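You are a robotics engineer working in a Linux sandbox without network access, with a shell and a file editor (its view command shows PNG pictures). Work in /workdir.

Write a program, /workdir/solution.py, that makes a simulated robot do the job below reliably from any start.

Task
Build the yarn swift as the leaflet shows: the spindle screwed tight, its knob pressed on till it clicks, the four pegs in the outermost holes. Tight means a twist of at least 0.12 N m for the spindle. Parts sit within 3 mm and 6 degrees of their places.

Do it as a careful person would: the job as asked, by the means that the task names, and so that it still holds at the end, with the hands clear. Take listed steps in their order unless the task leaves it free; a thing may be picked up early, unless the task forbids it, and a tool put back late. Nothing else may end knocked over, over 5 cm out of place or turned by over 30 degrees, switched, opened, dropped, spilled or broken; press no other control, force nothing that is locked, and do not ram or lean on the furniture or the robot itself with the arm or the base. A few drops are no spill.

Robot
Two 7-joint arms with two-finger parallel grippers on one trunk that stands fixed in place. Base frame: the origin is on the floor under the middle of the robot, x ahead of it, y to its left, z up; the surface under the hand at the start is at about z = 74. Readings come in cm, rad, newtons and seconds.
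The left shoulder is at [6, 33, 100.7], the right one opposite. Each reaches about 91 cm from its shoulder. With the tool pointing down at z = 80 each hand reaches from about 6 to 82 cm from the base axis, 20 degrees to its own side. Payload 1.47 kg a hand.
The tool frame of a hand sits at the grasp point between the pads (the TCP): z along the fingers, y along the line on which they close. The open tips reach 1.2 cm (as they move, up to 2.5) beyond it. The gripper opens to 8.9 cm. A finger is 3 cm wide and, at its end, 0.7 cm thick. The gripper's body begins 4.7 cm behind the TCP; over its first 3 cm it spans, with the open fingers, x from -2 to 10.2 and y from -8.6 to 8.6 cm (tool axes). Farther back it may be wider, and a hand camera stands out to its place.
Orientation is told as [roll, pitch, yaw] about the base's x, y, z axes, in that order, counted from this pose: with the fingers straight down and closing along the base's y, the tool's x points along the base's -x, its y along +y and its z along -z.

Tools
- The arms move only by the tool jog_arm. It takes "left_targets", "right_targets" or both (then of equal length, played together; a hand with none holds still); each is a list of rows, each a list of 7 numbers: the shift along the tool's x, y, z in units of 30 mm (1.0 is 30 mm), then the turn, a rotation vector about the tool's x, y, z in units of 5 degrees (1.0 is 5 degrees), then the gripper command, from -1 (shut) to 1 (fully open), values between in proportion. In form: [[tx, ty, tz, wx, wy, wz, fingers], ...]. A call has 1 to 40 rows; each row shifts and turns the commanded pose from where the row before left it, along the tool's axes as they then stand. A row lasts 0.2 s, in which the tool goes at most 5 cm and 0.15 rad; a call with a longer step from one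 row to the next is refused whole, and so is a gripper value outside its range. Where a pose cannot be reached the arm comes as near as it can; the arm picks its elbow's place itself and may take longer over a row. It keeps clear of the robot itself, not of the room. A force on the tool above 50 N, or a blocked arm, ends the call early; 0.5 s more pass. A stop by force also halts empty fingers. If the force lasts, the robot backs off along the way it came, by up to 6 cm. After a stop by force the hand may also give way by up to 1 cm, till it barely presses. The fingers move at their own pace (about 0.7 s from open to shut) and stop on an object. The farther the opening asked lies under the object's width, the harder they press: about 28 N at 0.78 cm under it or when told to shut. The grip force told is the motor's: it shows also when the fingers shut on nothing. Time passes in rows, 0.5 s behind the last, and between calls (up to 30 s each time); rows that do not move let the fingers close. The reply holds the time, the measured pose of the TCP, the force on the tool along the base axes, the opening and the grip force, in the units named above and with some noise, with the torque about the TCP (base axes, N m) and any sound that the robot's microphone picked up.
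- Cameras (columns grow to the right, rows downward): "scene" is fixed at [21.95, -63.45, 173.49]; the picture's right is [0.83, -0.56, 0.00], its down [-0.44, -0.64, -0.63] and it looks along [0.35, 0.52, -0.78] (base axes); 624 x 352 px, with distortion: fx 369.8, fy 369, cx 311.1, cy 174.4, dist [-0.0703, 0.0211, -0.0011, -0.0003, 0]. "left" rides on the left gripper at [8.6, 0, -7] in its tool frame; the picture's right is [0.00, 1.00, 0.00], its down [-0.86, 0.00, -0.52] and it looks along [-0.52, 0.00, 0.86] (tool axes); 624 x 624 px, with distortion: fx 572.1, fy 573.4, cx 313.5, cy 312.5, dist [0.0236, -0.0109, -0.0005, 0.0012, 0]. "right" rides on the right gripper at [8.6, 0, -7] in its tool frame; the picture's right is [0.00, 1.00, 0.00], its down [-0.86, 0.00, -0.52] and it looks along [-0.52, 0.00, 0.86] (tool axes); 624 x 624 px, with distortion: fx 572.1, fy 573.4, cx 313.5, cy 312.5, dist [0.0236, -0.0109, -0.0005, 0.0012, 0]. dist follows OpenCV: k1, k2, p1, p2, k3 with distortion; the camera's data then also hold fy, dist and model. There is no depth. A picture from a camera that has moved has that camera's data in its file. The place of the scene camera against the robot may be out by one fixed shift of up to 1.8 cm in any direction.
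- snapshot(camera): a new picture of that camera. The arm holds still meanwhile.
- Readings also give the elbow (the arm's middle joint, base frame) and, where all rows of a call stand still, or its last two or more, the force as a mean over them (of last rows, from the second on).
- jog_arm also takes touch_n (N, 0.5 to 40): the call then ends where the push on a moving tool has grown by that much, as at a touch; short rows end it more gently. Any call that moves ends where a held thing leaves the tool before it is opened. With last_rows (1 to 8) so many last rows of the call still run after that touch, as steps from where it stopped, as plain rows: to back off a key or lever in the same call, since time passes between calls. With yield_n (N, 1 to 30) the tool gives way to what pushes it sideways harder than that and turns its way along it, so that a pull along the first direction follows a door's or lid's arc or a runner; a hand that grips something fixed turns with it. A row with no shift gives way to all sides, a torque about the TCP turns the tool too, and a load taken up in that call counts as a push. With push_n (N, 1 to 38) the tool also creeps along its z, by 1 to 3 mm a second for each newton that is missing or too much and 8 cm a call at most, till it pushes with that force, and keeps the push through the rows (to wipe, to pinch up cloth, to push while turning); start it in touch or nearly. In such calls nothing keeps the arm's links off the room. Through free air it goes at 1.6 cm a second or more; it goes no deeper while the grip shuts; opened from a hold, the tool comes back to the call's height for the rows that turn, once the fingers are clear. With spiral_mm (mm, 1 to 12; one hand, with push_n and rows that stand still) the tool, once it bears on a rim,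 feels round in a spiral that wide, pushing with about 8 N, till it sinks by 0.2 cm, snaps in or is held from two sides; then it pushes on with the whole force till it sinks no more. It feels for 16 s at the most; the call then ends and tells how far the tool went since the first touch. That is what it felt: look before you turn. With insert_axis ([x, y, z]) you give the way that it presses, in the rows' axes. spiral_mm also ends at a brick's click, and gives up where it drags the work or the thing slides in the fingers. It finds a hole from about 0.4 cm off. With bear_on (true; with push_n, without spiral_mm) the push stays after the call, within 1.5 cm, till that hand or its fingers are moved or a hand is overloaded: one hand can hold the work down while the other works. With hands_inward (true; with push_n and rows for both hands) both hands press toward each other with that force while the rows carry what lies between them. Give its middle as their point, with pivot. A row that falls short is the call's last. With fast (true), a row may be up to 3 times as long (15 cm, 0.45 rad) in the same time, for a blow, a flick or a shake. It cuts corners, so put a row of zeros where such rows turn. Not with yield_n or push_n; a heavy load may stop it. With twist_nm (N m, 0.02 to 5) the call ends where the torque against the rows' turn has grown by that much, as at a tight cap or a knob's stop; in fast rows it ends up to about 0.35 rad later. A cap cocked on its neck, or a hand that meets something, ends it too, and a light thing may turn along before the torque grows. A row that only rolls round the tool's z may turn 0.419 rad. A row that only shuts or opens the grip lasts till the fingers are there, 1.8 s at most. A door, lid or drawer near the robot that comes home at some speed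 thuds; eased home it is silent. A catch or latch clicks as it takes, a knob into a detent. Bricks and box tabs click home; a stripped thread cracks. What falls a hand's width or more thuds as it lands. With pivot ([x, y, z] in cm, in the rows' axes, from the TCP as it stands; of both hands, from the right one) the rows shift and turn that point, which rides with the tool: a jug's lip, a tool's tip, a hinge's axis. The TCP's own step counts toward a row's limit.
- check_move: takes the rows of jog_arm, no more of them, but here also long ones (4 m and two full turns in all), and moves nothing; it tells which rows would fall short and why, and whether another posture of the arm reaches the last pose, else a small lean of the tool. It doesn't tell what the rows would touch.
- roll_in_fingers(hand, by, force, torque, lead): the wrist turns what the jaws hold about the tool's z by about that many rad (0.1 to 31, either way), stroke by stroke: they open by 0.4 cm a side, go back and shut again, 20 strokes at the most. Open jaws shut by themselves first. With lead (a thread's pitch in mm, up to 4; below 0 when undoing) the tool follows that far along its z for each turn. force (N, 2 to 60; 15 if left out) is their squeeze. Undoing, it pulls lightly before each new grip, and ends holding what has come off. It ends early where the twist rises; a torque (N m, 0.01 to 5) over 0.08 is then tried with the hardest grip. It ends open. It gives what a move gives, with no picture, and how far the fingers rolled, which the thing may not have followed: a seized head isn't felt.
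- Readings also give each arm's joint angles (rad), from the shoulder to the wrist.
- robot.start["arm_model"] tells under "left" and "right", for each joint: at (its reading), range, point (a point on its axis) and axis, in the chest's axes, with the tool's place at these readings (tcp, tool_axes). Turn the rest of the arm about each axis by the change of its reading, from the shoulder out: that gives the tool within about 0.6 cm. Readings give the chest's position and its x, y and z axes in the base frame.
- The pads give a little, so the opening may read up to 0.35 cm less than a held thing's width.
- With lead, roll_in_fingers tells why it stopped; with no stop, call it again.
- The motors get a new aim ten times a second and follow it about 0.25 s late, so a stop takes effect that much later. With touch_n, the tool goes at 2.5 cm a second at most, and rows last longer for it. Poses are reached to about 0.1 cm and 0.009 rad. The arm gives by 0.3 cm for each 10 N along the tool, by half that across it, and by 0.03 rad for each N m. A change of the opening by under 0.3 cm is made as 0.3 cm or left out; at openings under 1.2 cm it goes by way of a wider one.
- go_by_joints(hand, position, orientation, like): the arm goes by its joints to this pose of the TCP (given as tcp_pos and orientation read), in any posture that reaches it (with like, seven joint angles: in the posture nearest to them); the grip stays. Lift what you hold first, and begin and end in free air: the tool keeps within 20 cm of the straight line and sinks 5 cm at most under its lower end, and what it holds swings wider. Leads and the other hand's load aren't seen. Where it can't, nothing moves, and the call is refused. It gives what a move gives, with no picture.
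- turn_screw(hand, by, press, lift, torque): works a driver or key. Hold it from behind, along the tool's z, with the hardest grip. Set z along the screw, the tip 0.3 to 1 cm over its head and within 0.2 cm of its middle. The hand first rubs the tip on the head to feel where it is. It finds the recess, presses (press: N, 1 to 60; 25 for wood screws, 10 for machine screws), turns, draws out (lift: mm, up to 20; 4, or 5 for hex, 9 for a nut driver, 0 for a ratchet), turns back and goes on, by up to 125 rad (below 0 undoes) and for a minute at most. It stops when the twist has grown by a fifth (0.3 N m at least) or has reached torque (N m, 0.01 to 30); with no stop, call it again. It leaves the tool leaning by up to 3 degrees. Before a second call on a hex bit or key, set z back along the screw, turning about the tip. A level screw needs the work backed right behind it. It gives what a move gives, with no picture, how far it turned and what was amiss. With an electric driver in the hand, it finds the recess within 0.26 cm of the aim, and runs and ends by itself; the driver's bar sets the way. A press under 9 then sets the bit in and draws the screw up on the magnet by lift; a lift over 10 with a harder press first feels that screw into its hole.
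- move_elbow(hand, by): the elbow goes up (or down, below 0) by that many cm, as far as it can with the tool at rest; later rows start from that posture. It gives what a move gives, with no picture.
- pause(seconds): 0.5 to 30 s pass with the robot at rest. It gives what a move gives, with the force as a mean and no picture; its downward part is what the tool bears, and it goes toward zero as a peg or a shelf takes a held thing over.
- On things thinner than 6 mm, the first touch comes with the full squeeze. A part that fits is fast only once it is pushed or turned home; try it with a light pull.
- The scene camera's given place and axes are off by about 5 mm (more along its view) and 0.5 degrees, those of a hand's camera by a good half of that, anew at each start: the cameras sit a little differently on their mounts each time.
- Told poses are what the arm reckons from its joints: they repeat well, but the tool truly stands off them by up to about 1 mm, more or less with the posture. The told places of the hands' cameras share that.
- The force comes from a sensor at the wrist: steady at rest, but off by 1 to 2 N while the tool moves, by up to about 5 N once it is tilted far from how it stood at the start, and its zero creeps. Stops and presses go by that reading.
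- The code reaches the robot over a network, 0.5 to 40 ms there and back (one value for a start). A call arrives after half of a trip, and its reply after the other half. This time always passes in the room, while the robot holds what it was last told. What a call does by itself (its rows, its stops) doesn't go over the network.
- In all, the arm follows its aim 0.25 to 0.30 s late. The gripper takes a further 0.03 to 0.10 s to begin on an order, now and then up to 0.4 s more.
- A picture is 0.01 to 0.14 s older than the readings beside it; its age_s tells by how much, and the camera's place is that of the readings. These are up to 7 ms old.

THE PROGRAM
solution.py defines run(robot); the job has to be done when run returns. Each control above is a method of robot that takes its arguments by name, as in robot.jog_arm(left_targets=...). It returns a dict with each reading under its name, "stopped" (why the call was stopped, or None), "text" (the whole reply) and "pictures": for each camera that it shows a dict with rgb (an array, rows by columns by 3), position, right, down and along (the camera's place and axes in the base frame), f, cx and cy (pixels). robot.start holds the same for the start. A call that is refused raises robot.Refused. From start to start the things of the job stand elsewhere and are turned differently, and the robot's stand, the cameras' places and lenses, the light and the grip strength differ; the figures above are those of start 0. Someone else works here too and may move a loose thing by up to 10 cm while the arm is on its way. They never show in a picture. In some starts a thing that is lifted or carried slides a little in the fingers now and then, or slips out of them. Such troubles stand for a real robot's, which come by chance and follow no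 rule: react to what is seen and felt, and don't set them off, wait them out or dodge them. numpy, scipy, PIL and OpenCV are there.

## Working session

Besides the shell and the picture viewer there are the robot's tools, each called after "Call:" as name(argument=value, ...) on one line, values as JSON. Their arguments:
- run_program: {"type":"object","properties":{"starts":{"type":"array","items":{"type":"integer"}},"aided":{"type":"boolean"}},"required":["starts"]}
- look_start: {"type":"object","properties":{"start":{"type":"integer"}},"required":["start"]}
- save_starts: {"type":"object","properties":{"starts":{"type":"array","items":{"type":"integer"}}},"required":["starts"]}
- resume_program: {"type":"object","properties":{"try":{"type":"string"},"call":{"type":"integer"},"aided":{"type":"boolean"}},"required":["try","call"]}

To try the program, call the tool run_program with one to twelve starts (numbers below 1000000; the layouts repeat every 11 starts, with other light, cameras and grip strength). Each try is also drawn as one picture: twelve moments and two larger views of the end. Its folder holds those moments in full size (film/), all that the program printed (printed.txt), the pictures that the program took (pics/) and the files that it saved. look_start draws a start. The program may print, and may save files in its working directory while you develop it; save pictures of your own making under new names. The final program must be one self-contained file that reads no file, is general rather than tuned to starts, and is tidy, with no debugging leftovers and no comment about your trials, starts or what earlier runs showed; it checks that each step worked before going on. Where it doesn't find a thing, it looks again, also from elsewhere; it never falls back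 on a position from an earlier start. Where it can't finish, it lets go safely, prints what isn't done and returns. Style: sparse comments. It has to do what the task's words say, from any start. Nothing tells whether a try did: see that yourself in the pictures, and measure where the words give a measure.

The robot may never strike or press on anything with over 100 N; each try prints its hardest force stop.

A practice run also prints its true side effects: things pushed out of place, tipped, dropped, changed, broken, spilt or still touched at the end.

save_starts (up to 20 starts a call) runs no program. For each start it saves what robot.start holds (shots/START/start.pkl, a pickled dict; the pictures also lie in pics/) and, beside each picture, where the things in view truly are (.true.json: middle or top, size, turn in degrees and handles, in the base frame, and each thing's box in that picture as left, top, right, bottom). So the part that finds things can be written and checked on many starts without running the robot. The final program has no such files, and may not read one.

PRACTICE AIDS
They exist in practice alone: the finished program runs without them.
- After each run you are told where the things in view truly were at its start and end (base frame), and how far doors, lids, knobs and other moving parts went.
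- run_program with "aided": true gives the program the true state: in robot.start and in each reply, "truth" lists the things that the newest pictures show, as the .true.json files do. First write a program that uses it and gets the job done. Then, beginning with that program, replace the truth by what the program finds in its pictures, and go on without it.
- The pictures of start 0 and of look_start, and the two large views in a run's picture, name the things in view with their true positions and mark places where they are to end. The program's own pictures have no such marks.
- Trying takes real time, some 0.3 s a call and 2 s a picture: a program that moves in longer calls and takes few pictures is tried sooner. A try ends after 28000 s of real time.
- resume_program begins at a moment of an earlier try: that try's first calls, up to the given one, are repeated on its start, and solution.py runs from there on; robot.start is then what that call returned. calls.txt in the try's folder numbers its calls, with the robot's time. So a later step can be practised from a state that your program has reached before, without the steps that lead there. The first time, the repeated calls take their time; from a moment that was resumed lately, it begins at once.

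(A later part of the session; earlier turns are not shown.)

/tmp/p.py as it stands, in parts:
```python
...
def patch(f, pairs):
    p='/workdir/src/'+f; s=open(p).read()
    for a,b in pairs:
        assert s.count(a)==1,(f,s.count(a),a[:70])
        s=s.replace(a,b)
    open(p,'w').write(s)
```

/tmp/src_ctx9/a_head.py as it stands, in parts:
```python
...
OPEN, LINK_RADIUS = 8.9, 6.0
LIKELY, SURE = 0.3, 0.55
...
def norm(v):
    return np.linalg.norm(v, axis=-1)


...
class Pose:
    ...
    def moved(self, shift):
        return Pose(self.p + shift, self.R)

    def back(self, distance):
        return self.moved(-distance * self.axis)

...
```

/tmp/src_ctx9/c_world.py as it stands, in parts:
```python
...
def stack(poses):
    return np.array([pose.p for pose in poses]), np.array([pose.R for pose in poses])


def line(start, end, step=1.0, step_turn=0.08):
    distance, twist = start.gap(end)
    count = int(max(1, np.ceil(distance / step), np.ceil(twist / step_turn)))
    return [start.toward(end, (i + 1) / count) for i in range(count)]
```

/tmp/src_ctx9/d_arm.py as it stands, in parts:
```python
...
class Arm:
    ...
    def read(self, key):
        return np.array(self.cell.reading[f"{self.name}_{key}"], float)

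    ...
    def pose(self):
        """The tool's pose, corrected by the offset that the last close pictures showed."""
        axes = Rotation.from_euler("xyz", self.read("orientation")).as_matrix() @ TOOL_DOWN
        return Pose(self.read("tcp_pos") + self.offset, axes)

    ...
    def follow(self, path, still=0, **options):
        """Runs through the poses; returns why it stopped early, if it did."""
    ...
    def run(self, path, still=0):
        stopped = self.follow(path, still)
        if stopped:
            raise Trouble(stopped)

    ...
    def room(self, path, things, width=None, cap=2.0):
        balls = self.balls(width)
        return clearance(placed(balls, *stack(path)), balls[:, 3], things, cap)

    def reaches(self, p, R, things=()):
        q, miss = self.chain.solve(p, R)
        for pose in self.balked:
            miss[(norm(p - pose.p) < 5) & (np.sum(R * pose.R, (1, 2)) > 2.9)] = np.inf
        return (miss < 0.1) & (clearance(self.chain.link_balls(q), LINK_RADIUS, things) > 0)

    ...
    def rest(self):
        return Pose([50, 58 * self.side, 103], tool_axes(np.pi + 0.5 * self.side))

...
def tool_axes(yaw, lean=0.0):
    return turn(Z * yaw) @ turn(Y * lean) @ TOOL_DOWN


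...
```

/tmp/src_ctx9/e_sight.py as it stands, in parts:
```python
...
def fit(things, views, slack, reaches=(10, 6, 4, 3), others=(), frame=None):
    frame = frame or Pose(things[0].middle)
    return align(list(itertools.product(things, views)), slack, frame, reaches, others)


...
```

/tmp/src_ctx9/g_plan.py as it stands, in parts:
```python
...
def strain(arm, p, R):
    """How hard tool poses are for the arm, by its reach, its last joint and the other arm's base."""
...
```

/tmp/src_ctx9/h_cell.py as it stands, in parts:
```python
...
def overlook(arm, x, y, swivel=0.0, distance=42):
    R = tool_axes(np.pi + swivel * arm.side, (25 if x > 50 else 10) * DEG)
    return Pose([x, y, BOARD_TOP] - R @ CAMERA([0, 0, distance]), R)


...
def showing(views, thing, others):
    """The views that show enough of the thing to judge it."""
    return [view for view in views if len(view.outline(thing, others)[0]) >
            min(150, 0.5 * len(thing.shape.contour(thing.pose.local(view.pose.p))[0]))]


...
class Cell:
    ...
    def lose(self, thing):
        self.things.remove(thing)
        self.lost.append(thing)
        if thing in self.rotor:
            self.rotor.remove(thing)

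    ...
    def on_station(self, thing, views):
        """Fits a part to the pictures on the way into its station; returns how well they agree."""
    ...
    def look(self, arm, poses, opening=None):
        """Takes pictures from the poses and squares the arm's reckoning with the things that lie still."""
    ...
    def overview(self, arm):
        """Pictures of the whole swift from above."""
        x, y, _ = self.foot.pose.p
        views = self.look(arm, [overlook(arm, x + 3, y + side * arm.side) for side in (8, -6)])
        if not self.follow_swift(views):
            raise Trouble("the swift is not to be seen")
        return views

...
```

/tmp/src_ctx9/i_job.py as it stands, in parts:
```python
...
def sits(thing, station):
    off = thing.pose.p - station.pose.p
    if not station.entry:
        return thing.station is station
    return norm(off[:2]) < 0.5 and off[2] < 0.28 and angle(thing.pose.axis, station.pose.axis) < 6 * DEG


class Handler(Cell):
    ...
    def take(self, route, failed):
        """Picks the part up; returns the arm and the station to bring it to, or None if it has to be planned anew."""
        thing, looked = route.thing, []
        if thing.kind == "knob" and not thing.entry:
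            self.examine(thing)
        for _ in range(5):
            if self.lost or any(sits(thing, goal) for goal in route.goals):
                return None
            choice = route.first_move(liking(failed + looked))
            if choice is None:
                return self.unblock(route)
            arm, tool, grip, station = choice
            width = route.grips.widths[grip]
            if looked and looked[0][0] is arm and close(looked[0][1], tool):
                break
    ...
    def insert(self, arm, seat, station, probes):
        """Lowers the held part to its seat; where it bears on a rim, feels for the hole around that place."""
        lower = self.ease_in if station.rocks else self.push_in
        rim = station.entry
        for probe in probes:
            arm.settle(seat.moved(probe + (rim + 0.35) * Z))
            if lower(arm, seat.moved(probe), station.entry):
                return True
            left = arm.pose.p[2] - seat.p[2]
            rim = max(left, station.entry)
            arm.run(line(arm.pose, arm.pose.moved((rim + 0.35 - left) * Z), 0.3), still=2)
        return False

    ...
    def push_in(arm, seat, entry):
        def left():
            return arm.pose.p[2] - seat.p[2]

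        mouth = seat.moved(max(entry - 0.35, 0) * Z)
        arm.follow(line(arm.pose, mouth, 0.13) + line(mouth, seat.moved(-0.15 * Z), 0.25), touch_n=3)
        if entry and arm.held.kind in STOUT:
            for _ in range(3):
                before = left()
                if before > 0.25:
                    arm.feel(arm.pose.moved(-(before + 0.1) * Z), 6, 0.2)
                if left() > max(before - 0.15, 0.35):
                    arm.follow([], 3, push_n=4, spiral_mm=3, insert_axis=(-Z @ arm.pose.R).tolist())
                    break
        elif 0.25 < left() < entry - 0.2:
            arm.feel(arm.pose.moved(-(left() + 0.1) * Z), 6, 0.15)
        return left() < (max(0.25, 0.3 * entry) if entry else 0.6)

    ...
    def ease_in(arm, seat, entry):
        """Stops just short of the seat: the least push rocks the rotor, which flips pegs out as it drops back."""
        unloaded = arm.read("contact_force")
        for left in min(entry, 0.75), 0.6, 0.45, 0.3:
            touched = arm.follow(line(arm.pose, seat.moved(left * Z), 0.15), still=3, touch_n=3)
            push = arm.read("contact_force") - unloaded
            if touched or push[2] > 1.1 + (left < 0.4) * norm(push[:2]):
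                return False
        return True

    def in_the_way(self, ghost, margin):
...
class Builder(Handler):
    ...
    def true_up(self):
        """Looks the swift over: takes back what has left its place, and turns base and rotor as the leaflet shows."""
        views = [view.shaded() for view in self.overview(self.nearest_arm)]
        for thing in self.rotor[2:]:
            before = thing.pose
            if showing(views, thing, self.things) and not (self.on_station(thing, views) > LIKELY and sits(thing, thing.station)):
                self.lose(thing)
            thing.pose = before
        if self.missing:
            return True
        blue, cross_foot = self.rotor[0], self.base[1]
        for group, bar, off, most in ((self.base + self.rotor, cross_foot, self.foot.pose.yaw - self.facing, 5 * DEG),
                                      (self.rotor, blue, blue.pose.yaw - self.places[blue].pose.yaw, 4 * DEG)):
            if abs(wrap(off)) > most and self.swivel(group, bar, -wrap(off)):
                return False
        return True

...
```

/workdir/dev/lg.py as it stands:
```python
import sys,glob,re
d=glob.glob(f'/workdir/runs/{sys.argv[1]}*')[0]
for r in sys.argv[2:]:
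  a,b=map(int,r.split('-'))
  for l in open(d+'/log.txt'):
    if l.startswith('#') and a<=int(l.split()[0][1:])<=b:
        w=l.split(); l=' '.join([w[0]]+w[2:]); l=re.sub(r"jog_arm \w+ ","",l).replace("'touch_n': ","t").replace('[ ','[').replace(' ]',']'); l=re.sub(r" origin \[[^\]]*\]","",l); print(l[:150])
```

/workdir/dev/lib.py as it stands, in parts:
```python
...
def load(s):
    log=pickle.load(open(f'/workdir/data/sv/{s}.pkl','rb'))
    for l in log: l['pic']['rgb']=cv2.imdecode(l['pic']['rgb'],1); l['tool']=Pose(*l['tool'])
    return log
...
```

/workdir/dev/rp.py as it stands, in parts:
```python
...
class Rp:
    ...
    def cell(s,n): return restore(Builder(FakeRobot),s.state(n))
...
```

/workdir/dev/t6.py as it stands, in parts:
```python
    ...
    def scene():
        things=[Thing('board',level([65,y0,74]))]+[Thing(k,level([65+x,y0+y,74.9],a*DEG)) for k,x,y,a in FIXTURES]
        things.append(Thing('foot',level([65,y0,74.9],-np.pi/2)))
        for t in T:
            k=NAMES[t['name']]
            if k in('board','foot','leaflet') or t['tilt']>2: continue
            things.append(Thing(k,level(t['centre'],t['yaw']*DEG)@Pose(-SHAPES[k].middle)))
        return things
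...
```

```bash
cd /workdir; export OMP_NUM_THREADS=1; python3 - <<'E'
import sys; sys.path.insert(0,'/tmp'); from p import patch
patch('d_arm.py',[("Pose([50, 58 * self.side, 103], tool_axes(np.pi + 0.5 * self.side))","Pose([37, 60 * self.side, 103], tool_axes(np.pi + 0.7 * self.side))")])
patch('h_cell.py',[('''        x, y, _ = self.foot.pose.p
        views = self.look(arm, [overlook(arm, x + 3, y + side * arm.side) for side in (8, -6)])
''','''        x, y, _ = self.foot.pose.p
        spots = (4, 7), (4, -6), (-10, -6), (-10, 7)
        views = self.look(arm, [overlook(arm, x + ahead, y + aside * arm.side) for ahead, aside in spots], OPEN)
''')])
patch('i_job.py',[('''        """Stops just short of the seat: the least push rocks the rotor, which flips pegs out as it drops back."""
        unloaded = arm.read("contact_force")
        for left in min(entry, 0.75), 0.6, 0.45, 0.3:
            touched = arm.follow(line(arm.pose, seat.moved(left * Z), 0.15), still=3, touch_n=3)
            push = arm.read("contact_force") - unloaded
            if touched or push[2] > 1.1 + (left < 0.4) * norm(push[:2]):
                return False
        return True
''','''        """Creeps in and stops just short of the seat: a jolt rocks the rotor, which flips its pegs out."""
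        unloaded = arm.read("contact_force")
        for _ in range(40):
            left, push = arm.pose.p[2] - seat.p[2], arm.read("contact_force") - unloaded
            if push[2] > 1.4 + (left < 0.6) * norm(push[:2]):
                return False
            if left < 0.38:
                return True
            step = 0.1 if left > entry - 0.8 else 0.3 if left > 1.1 else 0.15
            arm.run([arm.pose.moved(-step * Z)], still=3)
        return False
'''),
("arm.run(line(arm.pose, arm.pose.moved((rim + 0.35 - left) * Z), 0.3), still=2)","arm.run(line(arm.pose, arm.pose.moved((rim + 0.35 - left) * Z), 0.15), still=3)"),
('''        for thing in self.rotor[2:]:
            before = thing.pose
            if showing(views, thing, self.things) and not (self.on_station(thing, views) > LIKELY and sits(thing, thing.station)):
                self.lose(thing)
            thing.pose = before
''','''        for bar in self.rotor[:2]:
            fit([bar], views, [1e-4] * 5 + [0.03], (8, 5, 3), self.things, Pose(self.foot.pose.p))
        supports = [self.places[thing].support for thing in self.rotor]
        for thing in self.rotor[2:]:
            if thing in supports or self.on_station(thing, views) > LIKELY and sits(thing, thing.station):
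                thing.pose = thing.station.pose
            else:
                self.lose(thing)
'''),
("        for _ in range(3):\n            while self.missing:","        for _ in range(5):\n            while self.missing:")])
E
grep -n "def settle" -A6 src/d_arm.py; python3 dev/lg.py 030_start47 219-262 | cut -c1-200 | tail -32
```

```text
123:    def settle(self, goal, within=0.04):
124-        for _ in range(4):
125-            if self.pose.gap(goal) @ np.array([1, 3]) < within + 0.015:
126-                break
127-            self.run(line(self.pose, goal, 1.5), still=2)
128-
129-    def fingers(self, opening):
#224 inspect right 2 offset [-0.03 0.02 0.03] washer q0.74 at [66.91 -13.86 75.64] |err [0.01 0.04 -0.06] tilt 9.3/11
#224 plan washer -1.4 right w4.1 c0.0 lean3u yaw161 -> spindle goal
#229 taken w 4.21 grip 27.9
#231 truth glide washer [68.7, 0.0, 86.5] tilt 4
#231 hold washer mid [0.01 -0. 0.] rot [0. -0.3 0.] q0.61 |err [0.03 -0.04 -0.09] tilt 0.4/4
#233 truth glide washer [65.0, 7.0, 84.4] tilt 4
#233 hold washer mid [0.01 -0. 0.] rot [0. -0. 0.] q0.55 |err [-0.04 0. -0.04] tilt 0.3/4
#233 inspect right 2 offset [-0.08 0.1 0.04] foot |err [-0.11 0.14 -0.01] tilt 0.2/0 dyaw 0.3
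#233 insert lean10u yaw-150 told seat [64.7 6.8 81.06]
#236 24 {t3} p [64.72 6.76 81.07] F [0.1 -0.5 2.5] T [0.05, 0.1, 0.02] w 4.21
#236 inserted off [0.02 -0.04 0.01]
#240 truth glide washer [65.0, 7.0, 78.9] tilt 0
#240 inspect right 1 offset [-0.15 0.07 -0.] washer q0.53 at [64.89 7.01 78.9] |err [-0.11 0.01 -0.] tilt 0.5/0
#240 BRING blue arm [52.48 29.53 75.76] 1
#240 plan blue arm 0.2 left w3.0 c0.0 lean0u yaw90 -> spindle goal
#245 inspect left 2 offset [-0. 0.03 -0.04] blue arm q0.82 at [52.49 29.52 75.78] |err [-0.01 0.02 -0.02] tilt 0.2/0 dyaw 0.1
#245 plan blue arm -1.3 left w3.0 c0.0 lean0u yaw90 -> spindle goal
#249 taken w 2.99 grip 27.7
#251 truth blue swift arm [70.5, 12.7, 86.7] tilt 2
#251 hold blue arm mid [0. -0.01 0.02] rot [-0.1 -0.1 -0.2] q0.35 |err [-0.01 0.08 0.31] tilt 0.6/2 dyaw -0.3
#253 truth blue swift arm [64.8, 7.0, 84.6] tilt 2
#253 hold blue arm mid [0. -0.03 0.02] rot [-0. -0.1 -0.4] q0.42 |err [0.03 -0.02 0.28] tilt 0.1/2 dyaw 0.1
#253 inspect left 2 offset [0.01 -0.04 0.05] foot |err [-0.05 0.06 -0.01] tilt 0.2/0 dyaw 0.4
#253 insert lean1u yaw135 told seat [62.45 9.42 82.02]
#255 20 {t3} row 20 : TOUCH p [62.54 9.42 82.39] F [0.7 -0.6 -0.6] T [0.06, 0.02, 0.02] w 2.99
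#256 3 {t6} row 3 : TOUCH p [62.57 9.34 82.4] F [0.6 -0.6 0.8] T [0.0, -0.02, 0.01] w 2.99
#257 3 {'push_n': 4} p [62.65 10.14 82.24] F [-2.9 -1.7 4.1] T [-0.01, 0.0, -0.14] w 2.99
#257 inserted off [0.2 0.72 0.22]
#261 truth blue swift arm [65.0, 7.5, 80.2] tilt 0
#261 inspect left 1 offset [-0.03 0.05 -0.01] blue arm q0.86 at [64.89 7.57 80.12] |err [-0.11 0.07 -0.08] tilt 0.1/0 dyaw -0.2
#261 BRING white arm [43.27 -14.26 75.6] 1
#261 plan white arm 0.6 left w3.0 c0.0 lean3d yaw34 -> blue arm goal
```

```bash
cd /workdir; export OMP_NUM_THREADS=1; grep -h "'push_n': 4" -B3 -A1 runs/0{28,29,30}_*/log.txt | grep -E "insert|push_n|touch_n': 3" | sed 's/  */ /g; s/jog_arm//; s/F \[.*//' | cut -c1-130; python3 dev/lg.py 030_start47 640-660 | cut -c1-170 | grep -v truth
```

```text
#265 1098s insert lean28u yaw-150 told seat [64.84 11.95 84.24]
#267 1108s  right 13 {'touch_n': 3} row 12 : TOUCH p [64.89 11.94 84.81] 
#269 1132s  right 3 {'push_n': 4} row 3 : it sank and bears again, or is held from t p [64.79 11.94 84. ] 
#269 1132s inserted off [-0.05 -0.01 -0.24]
#193 967s insert lean20u yaw150 told seat [65.17 -3.11 81.33]
#198 982s  left 24 {'touch_n': 3} row 12 : TOUCH p [65.18 -3.17 84.63] 
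#200 1041s  left 3 {'push_n': 4} p [65.19 -2.14 81.3 ] 
#200 1041s inserted off [ 0.02 0.97 -0.03]
#253 1021s insert lean1u yaw105 told seat [65.45 1.16 81.26]
#255 1029s  right 24 {'touch_n': 3} row 12 : TOUCH p [65.4 1.15 84.57] 
#257 1124s  right 3 {'push_n': 4} p [65.17 1.12 81.21] 
#257 1124s inserted off [-0.28 -0.04 -0.05]
#180 858s insert lean1u yaw136 told seat [62.53 -0.42 82.04]
#183 868s  left 20 {'touch_n': 3} row 11 : TOUCH p [62.52 -0.46 84.62] 
#185 979s  left 3 {'push_n': 4} p [62.39 0.34 81.77] 
#185 979s inserted off [-0.14 0.76 -0.27]
#381 1794s  left 3 {'push_n': 4} row 3 : it sank and bears again, or is held from t p [58.71 -0.32 84.5 ] 
#391 1822s  left 20 {'touch_n': 3} row 11 : TOUCH p [58.99 -0.06 84.55] 
#394 1921s  left 3 {'push_n': 4} p [58.53 0.01 83.83] 
#399 1937s insert lean10u yaw137 told seat [59.09 -0.13 81.94]
#404 1952s  left 19 {'touch_n': 3} row 12 : TOUCH p [59.24 -0.19 84.06] 
#406 2044s  left 3 {'push_n': 4} p [59.36 0.16 83.91] 
#435 2141s insert lean1u yaw137 told seat [64.4 -5.19 81.91]
#439 2153s  right 20 {'touch_n': 3} row 5 : TOUCH p [64.41 -5.22 85.81] 
#441 2241s  right 3 {'push_n': 4} p [64.4 -5.57 85.76] 
#446 2254s insert lean1u yaw137 told seat [64.38 -5.18 81.91]
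#451 2263s  right 20 {'touch_n': 3} row 5 : TOUCH p [64.37 -5.15 85.76] 
#453 2340s  right 3 {'push_n': 4} p [64.66 -5.19 85.73] 
#458 2355s insert lean2u yaw137 told seat [64.39 -5.19 81.92]
#463 2368s  right 20 {'touch_n': 3} row 5 : TOUCH p [64.45 -5.22 85.74] 
#465 2447s  right 3 {'push_n': 4} p [64.47 -5.48 85.76] 
#491 2516s insert lean0u yaw137 told seat [59.34 -0.48 81.9 ]
#496 2533s  right 20 {'touch_n': 3} row 5 : TOUCH p [59.42 -0.43 85.66] 
#498 2622s  right 3 {'push_n': 4} p [59.58 -0.44 85.58] 
#503 2633s insert lean0d yaw137 told seat [59.37 -0.48 81.92]
#505 2639s  right 20 {'touch_n': 3} row 7 : TOUCH p [59.42 -0.46 85.58] 
#507 2731s  right 3 {'push_n': 4} p [59.25 -0.14 85.41] 
#512 2745s insert lean1d yaw137 told seat [59.38 -0.5 81.91]
#517 2761s  right 20 {'touch_n': 3} row 8 : TOUCH p [59.4 -0.48 85.44] 
#519 2858s  right 3 {'push_n': 4} p [59.58 -0.34 85.36] 
#545 2944s insert lean1u yaw137 told seat [59.37 -0.47 82.09]
#550 2961s  right 20 {'touch_n': 3} row 6 : TOUCH p [59.4 -0.44 85.87] 
#552 3066s  right 3 {'push_n': 4} p [59.37 -0.14 85.64] 
#557 3080s insert lean7d yaw138 told seat [59.52 -0.85 81.71]
#560 3093s  right 20 {'touch_n': 3} row 3 : TOUCH p [59.54 -0.87 85.75] 
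#562 3185s  right 3 {'push_n': 4} p [59.44 -0.85 85.7 ] 
#567 3198s insert lean7d yaw138 told seat [59.57 -0.84 81.74]
#572 3220s  right 19 {'touch_n': 3} row 3 : TOUCH p [59.55 -0.87 85.72] 
#574 3296s  right 3 {'push_n': 4} p [59.55 -1.18 85.68] 
#253 959s insert lean0d yaw134 told seat [62.64 -0.59 82.01]
#255 967s  left 20 {'touch_n': 3} row 11 : TOUCH p [62.57 -0.62 84.64] 
#257 993s  left 3 {'push_n': 4} row 3 : it sank and bears again, or is held from t p [62.57 -0.63 82.03] 
#257 993s inserted off [-0.07 -0.04 0.02]
#253 1095s insert lean1u yaw135 told seat [62.45 9.42 82.02]
#255 1112s  left 20 {'touch_n': 3} row 20 : TOUCH p [62.54 9.42 82.39] 
#257 1214s  left 3 {'push_n': 4} p [62.65 10.14 82.24] 
#257 1214s inserted off [0.2 0.72 0.22]
#231 929s insert lean0u yaw-136 told seat [67.57 14.24 81.98]
#234 939s  left 20 {'touch_n': 3} row 15 : TOUCH p [67.61 14.23 83.77] 
#236 1035s  left 3 {'push_n': 4} p [67.33 14.49 82.04] 
#236 1035s inserted off [-0.24 0.25 0.06]
#640 inspect left 1 offset [0.02 0.15 0.01] crank grip q0.71 at [60.4 3.44 83.48] |err [-0.1 0.24 -0.22] tilt 0.4/0
#640 TRUE UP
#644 SWIVEL cross foot -5.521710447022641
#644 SWIVEL blue arm 8.305942115666827
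#648 inspect left 2 offset [0.01 0.07 0.02] foot |err [-0.02 0.08 -0.01] tilt 0.2/0 dyaw 0.4
#654 trued False foot [64.88 7.48 74.89] -84.6 facing -90.0 rotor -39.5 []
#654 TRUE UP
#658 SWIVEL cross foot -5.50837685076337
```

```bash
cd /workdir; python3 dev/lg.py 030_start52 39-95 | cut -c1-190 | grep -v "truth" | head -40; python3 dev/lg.py 030_start52 140-150 | cut -c1-190
```

```text
#39 FOUND foot [65.07 11.88 76.08] tilt 0 q0.63
#39 FOUND blue arm [52.59 34.39 75.76] tilt 1 q0.59
#39 FOUND white arm [48.42 -12.28 75.79] tilt 0 q0.71
#39 FOUND cross foot [62.62 39.88 76.09] tilt 0 q0.88
#39 FOUND peg [69.05 -1.71 76.98] tilt 74 q0.85
#39 FOUND peg [71.18 -23.1 79.7] tilt 0 q0.82
#39 FOUND peg [70.61 -15.01 79.7] tilt 0 q0.76
#39 FOUND peg [83.04 -18.4 78.79] tilt 0 q0.71
#39 FOUND washer [72.35 6.29 75.31] tilt 0 q0.78
#39 FOUND hub disc [80.67 -25.1 75.31] tilt 1 q0.80
#39 FOUND knob [79.2 -12.25 76.06] tilt 0 q0.83
#39 FOUND crank grip [70.54 43.88 76.69] tilt 1 q0.79
#39 FOUND spindle [71.87 29.02 76.19] tilt 103 q0.68
#39 FOUND crank pin [69.81 52.23 77.99] tilt 1 q0.79
#39 BRING cross foot [62.62 39.88 76.09] 1
#39 plan cross foot 0.5 left w3.6 c0.0 lean0d yaw-90 -> foot goal
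#44 inspect left 2 offset [0.03 -0.1 0.02] cross foot q0.78 at [62.55 39.89 76.11] |err [0.05 -0.11 0.01] tilt 0.1/0 dyaw 0.3
#44 plan cross foot -1.0 left w3.6 c0.0 lean0u yaw-90 -> foot goal
#49 taken w 3.6 grip 28.3
#51 hold cross foot mid [0.01 -0.01 -0.03] rot [-0. 0.3 -0.2] q0.63 |err [-0. -0.04 0.01] tilt 0.2/0 dyaw 0.3
#53 hold cross foot mid [0. -0. -0.01] rot [-0. 0.1 0.] q0.76 |err [0. 0.03 -0.06] tilt 0.3/0 dyaw 0.3
#53 inspect left 2 offset [0.02 0.05 -0.] foot |err [0.05 -0.15 -0.02] tilt 0.1/0 dyaw 0.1
#53 insert lean0d yaw180 told seat [61.18 11.79 77.53]
#58 15 {t3} row 7 : TOUCH p [61.19 11.77 79.72] F [0.5 0. -0.6] T [0.0, 0.11, 0.0] w 3.6
#59 16 {t6} row 12 : TOUCH p [61.24 11.73 78.71] F [0.1 0.2 0.6] T [-0.05, -0.01, 0.0] w 3.6
#65 15 {t3} row 12 : TOUCH p [61.27 11.99 78.62] F [-0.7 0.4 -0.2] T [-0.01, 0.08, -0.01] w 3.6
#66 8 {t6} row 4 : TOUCH p [61.26 11.98 78.52] F [0. 0.3 -0.8] T [-0.01, 0.12, 0.01] w 3.6
#70 15 {t3} row 8 : TOUCH p [61.07 11.81 79.6] F [-0.3 0.1 -0.7] T [0.0, 0.11, -0.01] w 3.6
#71 15 {t6} row 12 : TOUCH p [61.04 11.93 78.46] F [0. 0.4 -0.7] T [-0.01, 0.05, 0.0] w 3.6
#77 15 {t3} row 7 : TOUCH p [61.27 11.57 79.91] F [-0.2 0.2 0.6] T [-0.02, 0.01, 0.0] w 3.6
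#78 NOT IN off [0.02 -0.18 2.77]
#80 hold cross foot mid [0. -0. -0.01] rot [-0. 0.1 -0.] q0.65 |err [-0.01 -0.05 0.02] tilt 0.2/0 dyaw 0.1
#82 hold cross foot mid [-0. -0. -0.] rot [-0. 0.1 0.] q0.76 |err [0.03 -0.03 -0.06] tilt 0.2/0 dyaw 0.1
#82 inspect left 2 offset [0.05 0.06 0.] foot |err [0.07 0.07 -0.02] tilt 0.1/0 dyaw -0.3
#82 insert lean0d yaw180 told seat [61.08 11.92 77.53]
#87 15 {t3} row 15 : TOUCH p [61.07 11.97 77.53] F [0. 0.3 0.] T [-0.02, 0.01, 0.01] w 3.6
#87 inserted off [-0.01 0.05 0.]
#91 inspect left 1 offset [0.04 0.09 0.01] cross foot q0.89 at [64.96 12. 76.11] |err [0.06 0.1 0.01] tilt 0.2/0 dyaw 0.5
#91 TIGHTEN
#91 BRING spindle [71.87 29.02 76.19] 1
#140 11 {t3} p [62.77 12.82 82.] F [-0.4 -0.2 -0.6] T [0.01, -0.08, -0.03] w 1.37
#140 inserted off [-0.08 0.01 -0.16]
#144 truth spindle [64.9, 12.0, 79.9] tilt 0
#144 inspect right 1 offset [-0.11 -0.28 -0.05] spindle q0.73 at [64.78 11.85 79.83] |err [-0.12 -0.15 -0.07] tilt 0.1/0
#149 LOSE peg [69.05 -1.71 76.98]
#149 FOUND peg [68.11 -2.3 75.99] tilt 92 q0.58
#149 inspect left 2 offset [-0.04 -0.1 0.02] spindle q0.77 at [64.91 11.92 79.87] |err [0.01 -0.08 -0.03] tilt 0.5/0
```

View /workdir/runs/030_start47/film.png

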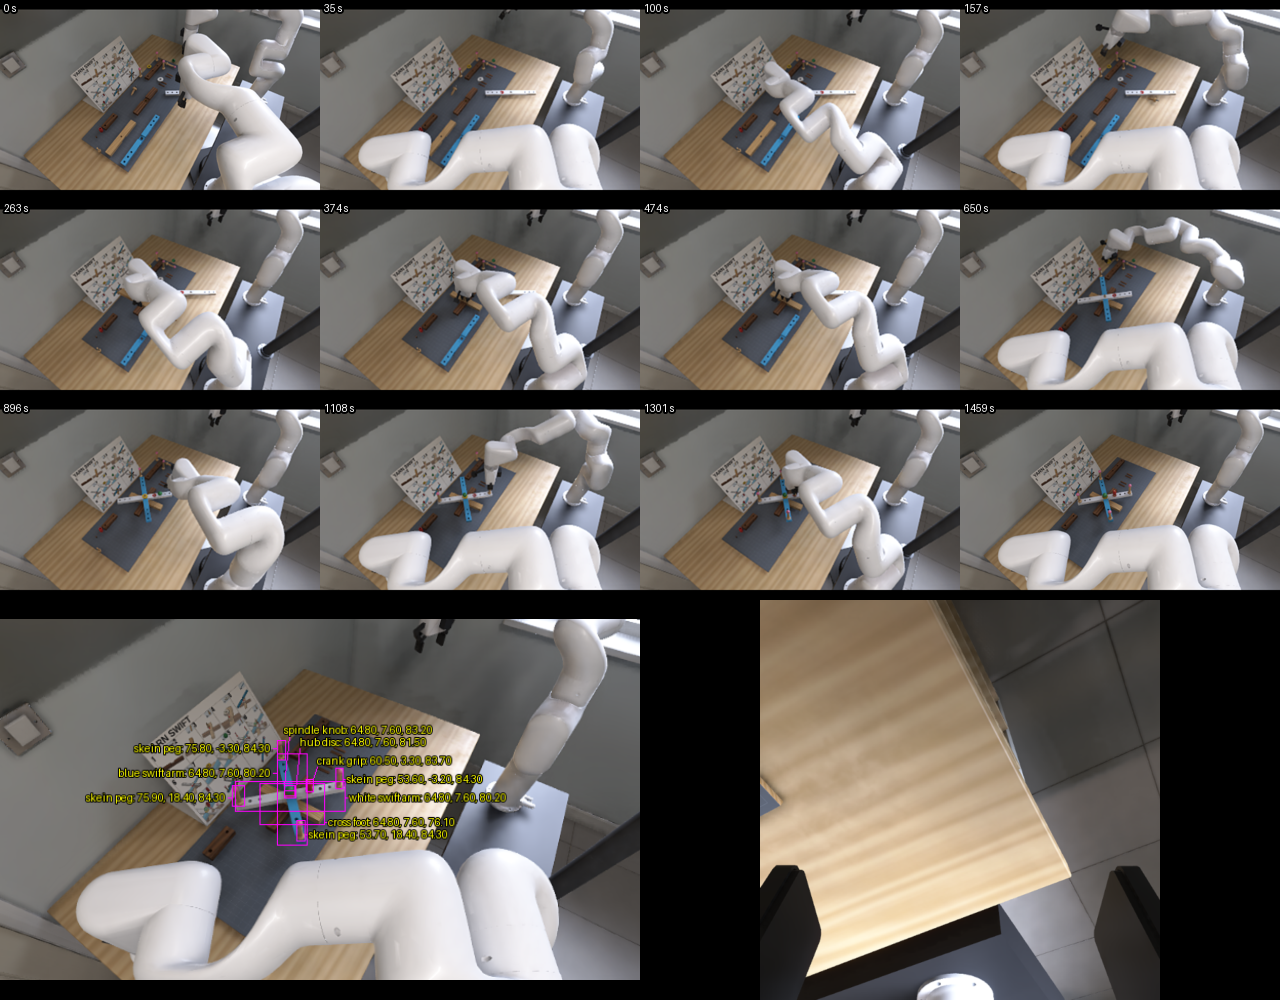

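```bash
cd /workdir; ls runs/030_start47 start0/pics; ls shots/0/pics; python3 -c "
import json,glob
f=glob.glob('shots/0/pics/*scene.true.json')[0]; d=json.load(open(f)); 
for t in (d if isinstance(d,list) else d.get('things',d))[-6:]: print(t)"
```

```text
runs/030_start47:
calls.txt
film
film.png
log.txt
pics
printed.txt
q.txt
solution.py
states.pkl
text.txt

start0/pics:
000_left.json
000_left.png
000_right.json
000_right.png
000_scene.json
000_scene.png
000_left.json
000_left.png
000_left.true.json
000_right.json
000_right.png
000_right.true.json
000_scene.json
000_scene.png
000_scene.true.json
{'name': 'skein peg', 'centre': [79.0, -29.3, 79.7], 'size': [2.4, 2.4, 9.6], 'yaw': 5.0, 'tilt': 0, 'foot_top_z': [74.9, 84.5], 'box': [394, 209, 406, 229]}
{'name': 'skein peg', 'centre': [68.4, -40.6, 79.7], 'size': [2.4, 2.4, 9.6], 'yaw': -117.0, 'tilt': 0, 'foot_top_z': [74.9, 84.5], 'box': [393, 256, 406, 275]}
{'name': 'crank pin', 'centre': [74.4, 36.6, 78.0], 'size': [1.8, 1.8, 6.2], 'yaw': 73.0, 'tilt': 0, 'foot_top_z': [74.9, 81.1], 'box': [272, 104, 277, 117]}
{'name': 'crank grip', 'centre': [78.8, 40.9, 75.8], 'size': [2.1, 2.0, 3.6], 'yaw': 77.0, 'tilt': 0, 'foot_top_z': [74.0, 77.6], 'box': [276, 101, 281, 110]}
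{'name': 'spindle', 'centre': [71.0, 9.8, 76.2], 'size': [3.0, 3.0, 7.7], 'yaw': -13.0, 'tilt': 103, 'foot_top_z': [73.8, 78.5], 'box': [295, 155, 315, 164]}
{'name': 'spindle knob', 'centre': [62.5, -48.7, 75.2], 'size': [2.8, 2.7, 2.3], 'yaw': 168.0, 'tilt': 143, 'foot_top_z': [73.4, 76.9], 'box': [396, 303, 406, 314]}
```

```bash
cd /workdir; export OMP_NUM_THREADS=1; python3 - <<'E'
import sys; sys.path.insert(0,'/tmp'); from p import patch
patch('i_job.py',[('''                if left() > max(before - 0.15, 0.35):
                    arm.follow([], 3, push_n=4, spiral_mm=3, insert_axis=(-Z @ arm.pose.R).tolist())
''','''                if left() > max(before - 0.15, 0.55):
                    arm.follow([], 3, push_n=4, spiral_mm=3, insert_axis=(-Z @ arm.pose.R).tolist())
                    arm.follow(line(arm.pose, seat.moved((left() + 0.25) * Z), 0.15), still=2)
''')])
E
cat > /tmp/e5.py <<'E'
exec(open('/workdir/dev/rp.py').read())
for s in 47,48,49,50,55:
    R=Rp(f'runs/030_start{s}'); c=R.cell(9999); arm=c.nearest_arm; x,y,_=c.foot.pose.p
    P=[overlook(arm, x + a, y + b * arm.side) for a,b in ((4, 7), (4, -6), (-10, -6), (-10, 7))]
    print(s,arm.name,arm.reaches(*stack(P),c.things),strain(arm,*stack(P)).round(1),arm.room(P,c.things,OPEN),[bool(a.reaches(*stack([a.rest]))[0]) for a in c.arms])
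E
python3 /tmp/e5.py; python3 dev/build.py wrap x4; rm -rf /tmp/src_ctx9; cp -r src /tmp/src_ctx9
```

```text
47 left [ True  True  True  True] [0.  0.1 0.  0. ] [2. 2. 2. 2.] [True, True]
48 left [ True  True  True  True] [0.  0.7 0.  0. ] [2. 2. 2. 2.] [True, True]
49 left [ True  True  True  True] [0. 0. 0. 0.] [2. 2. 2. 2.] [True, True]
50 right [ True  True  True  True] [0.  0.6 0.  0. ] [2. 2. 2. 2.] [True, True]
55 right [ True  True  True  True] [0.  0.7 0.  0. ] [2. 2. 2. 2.] [True, True]
2355 lines
```

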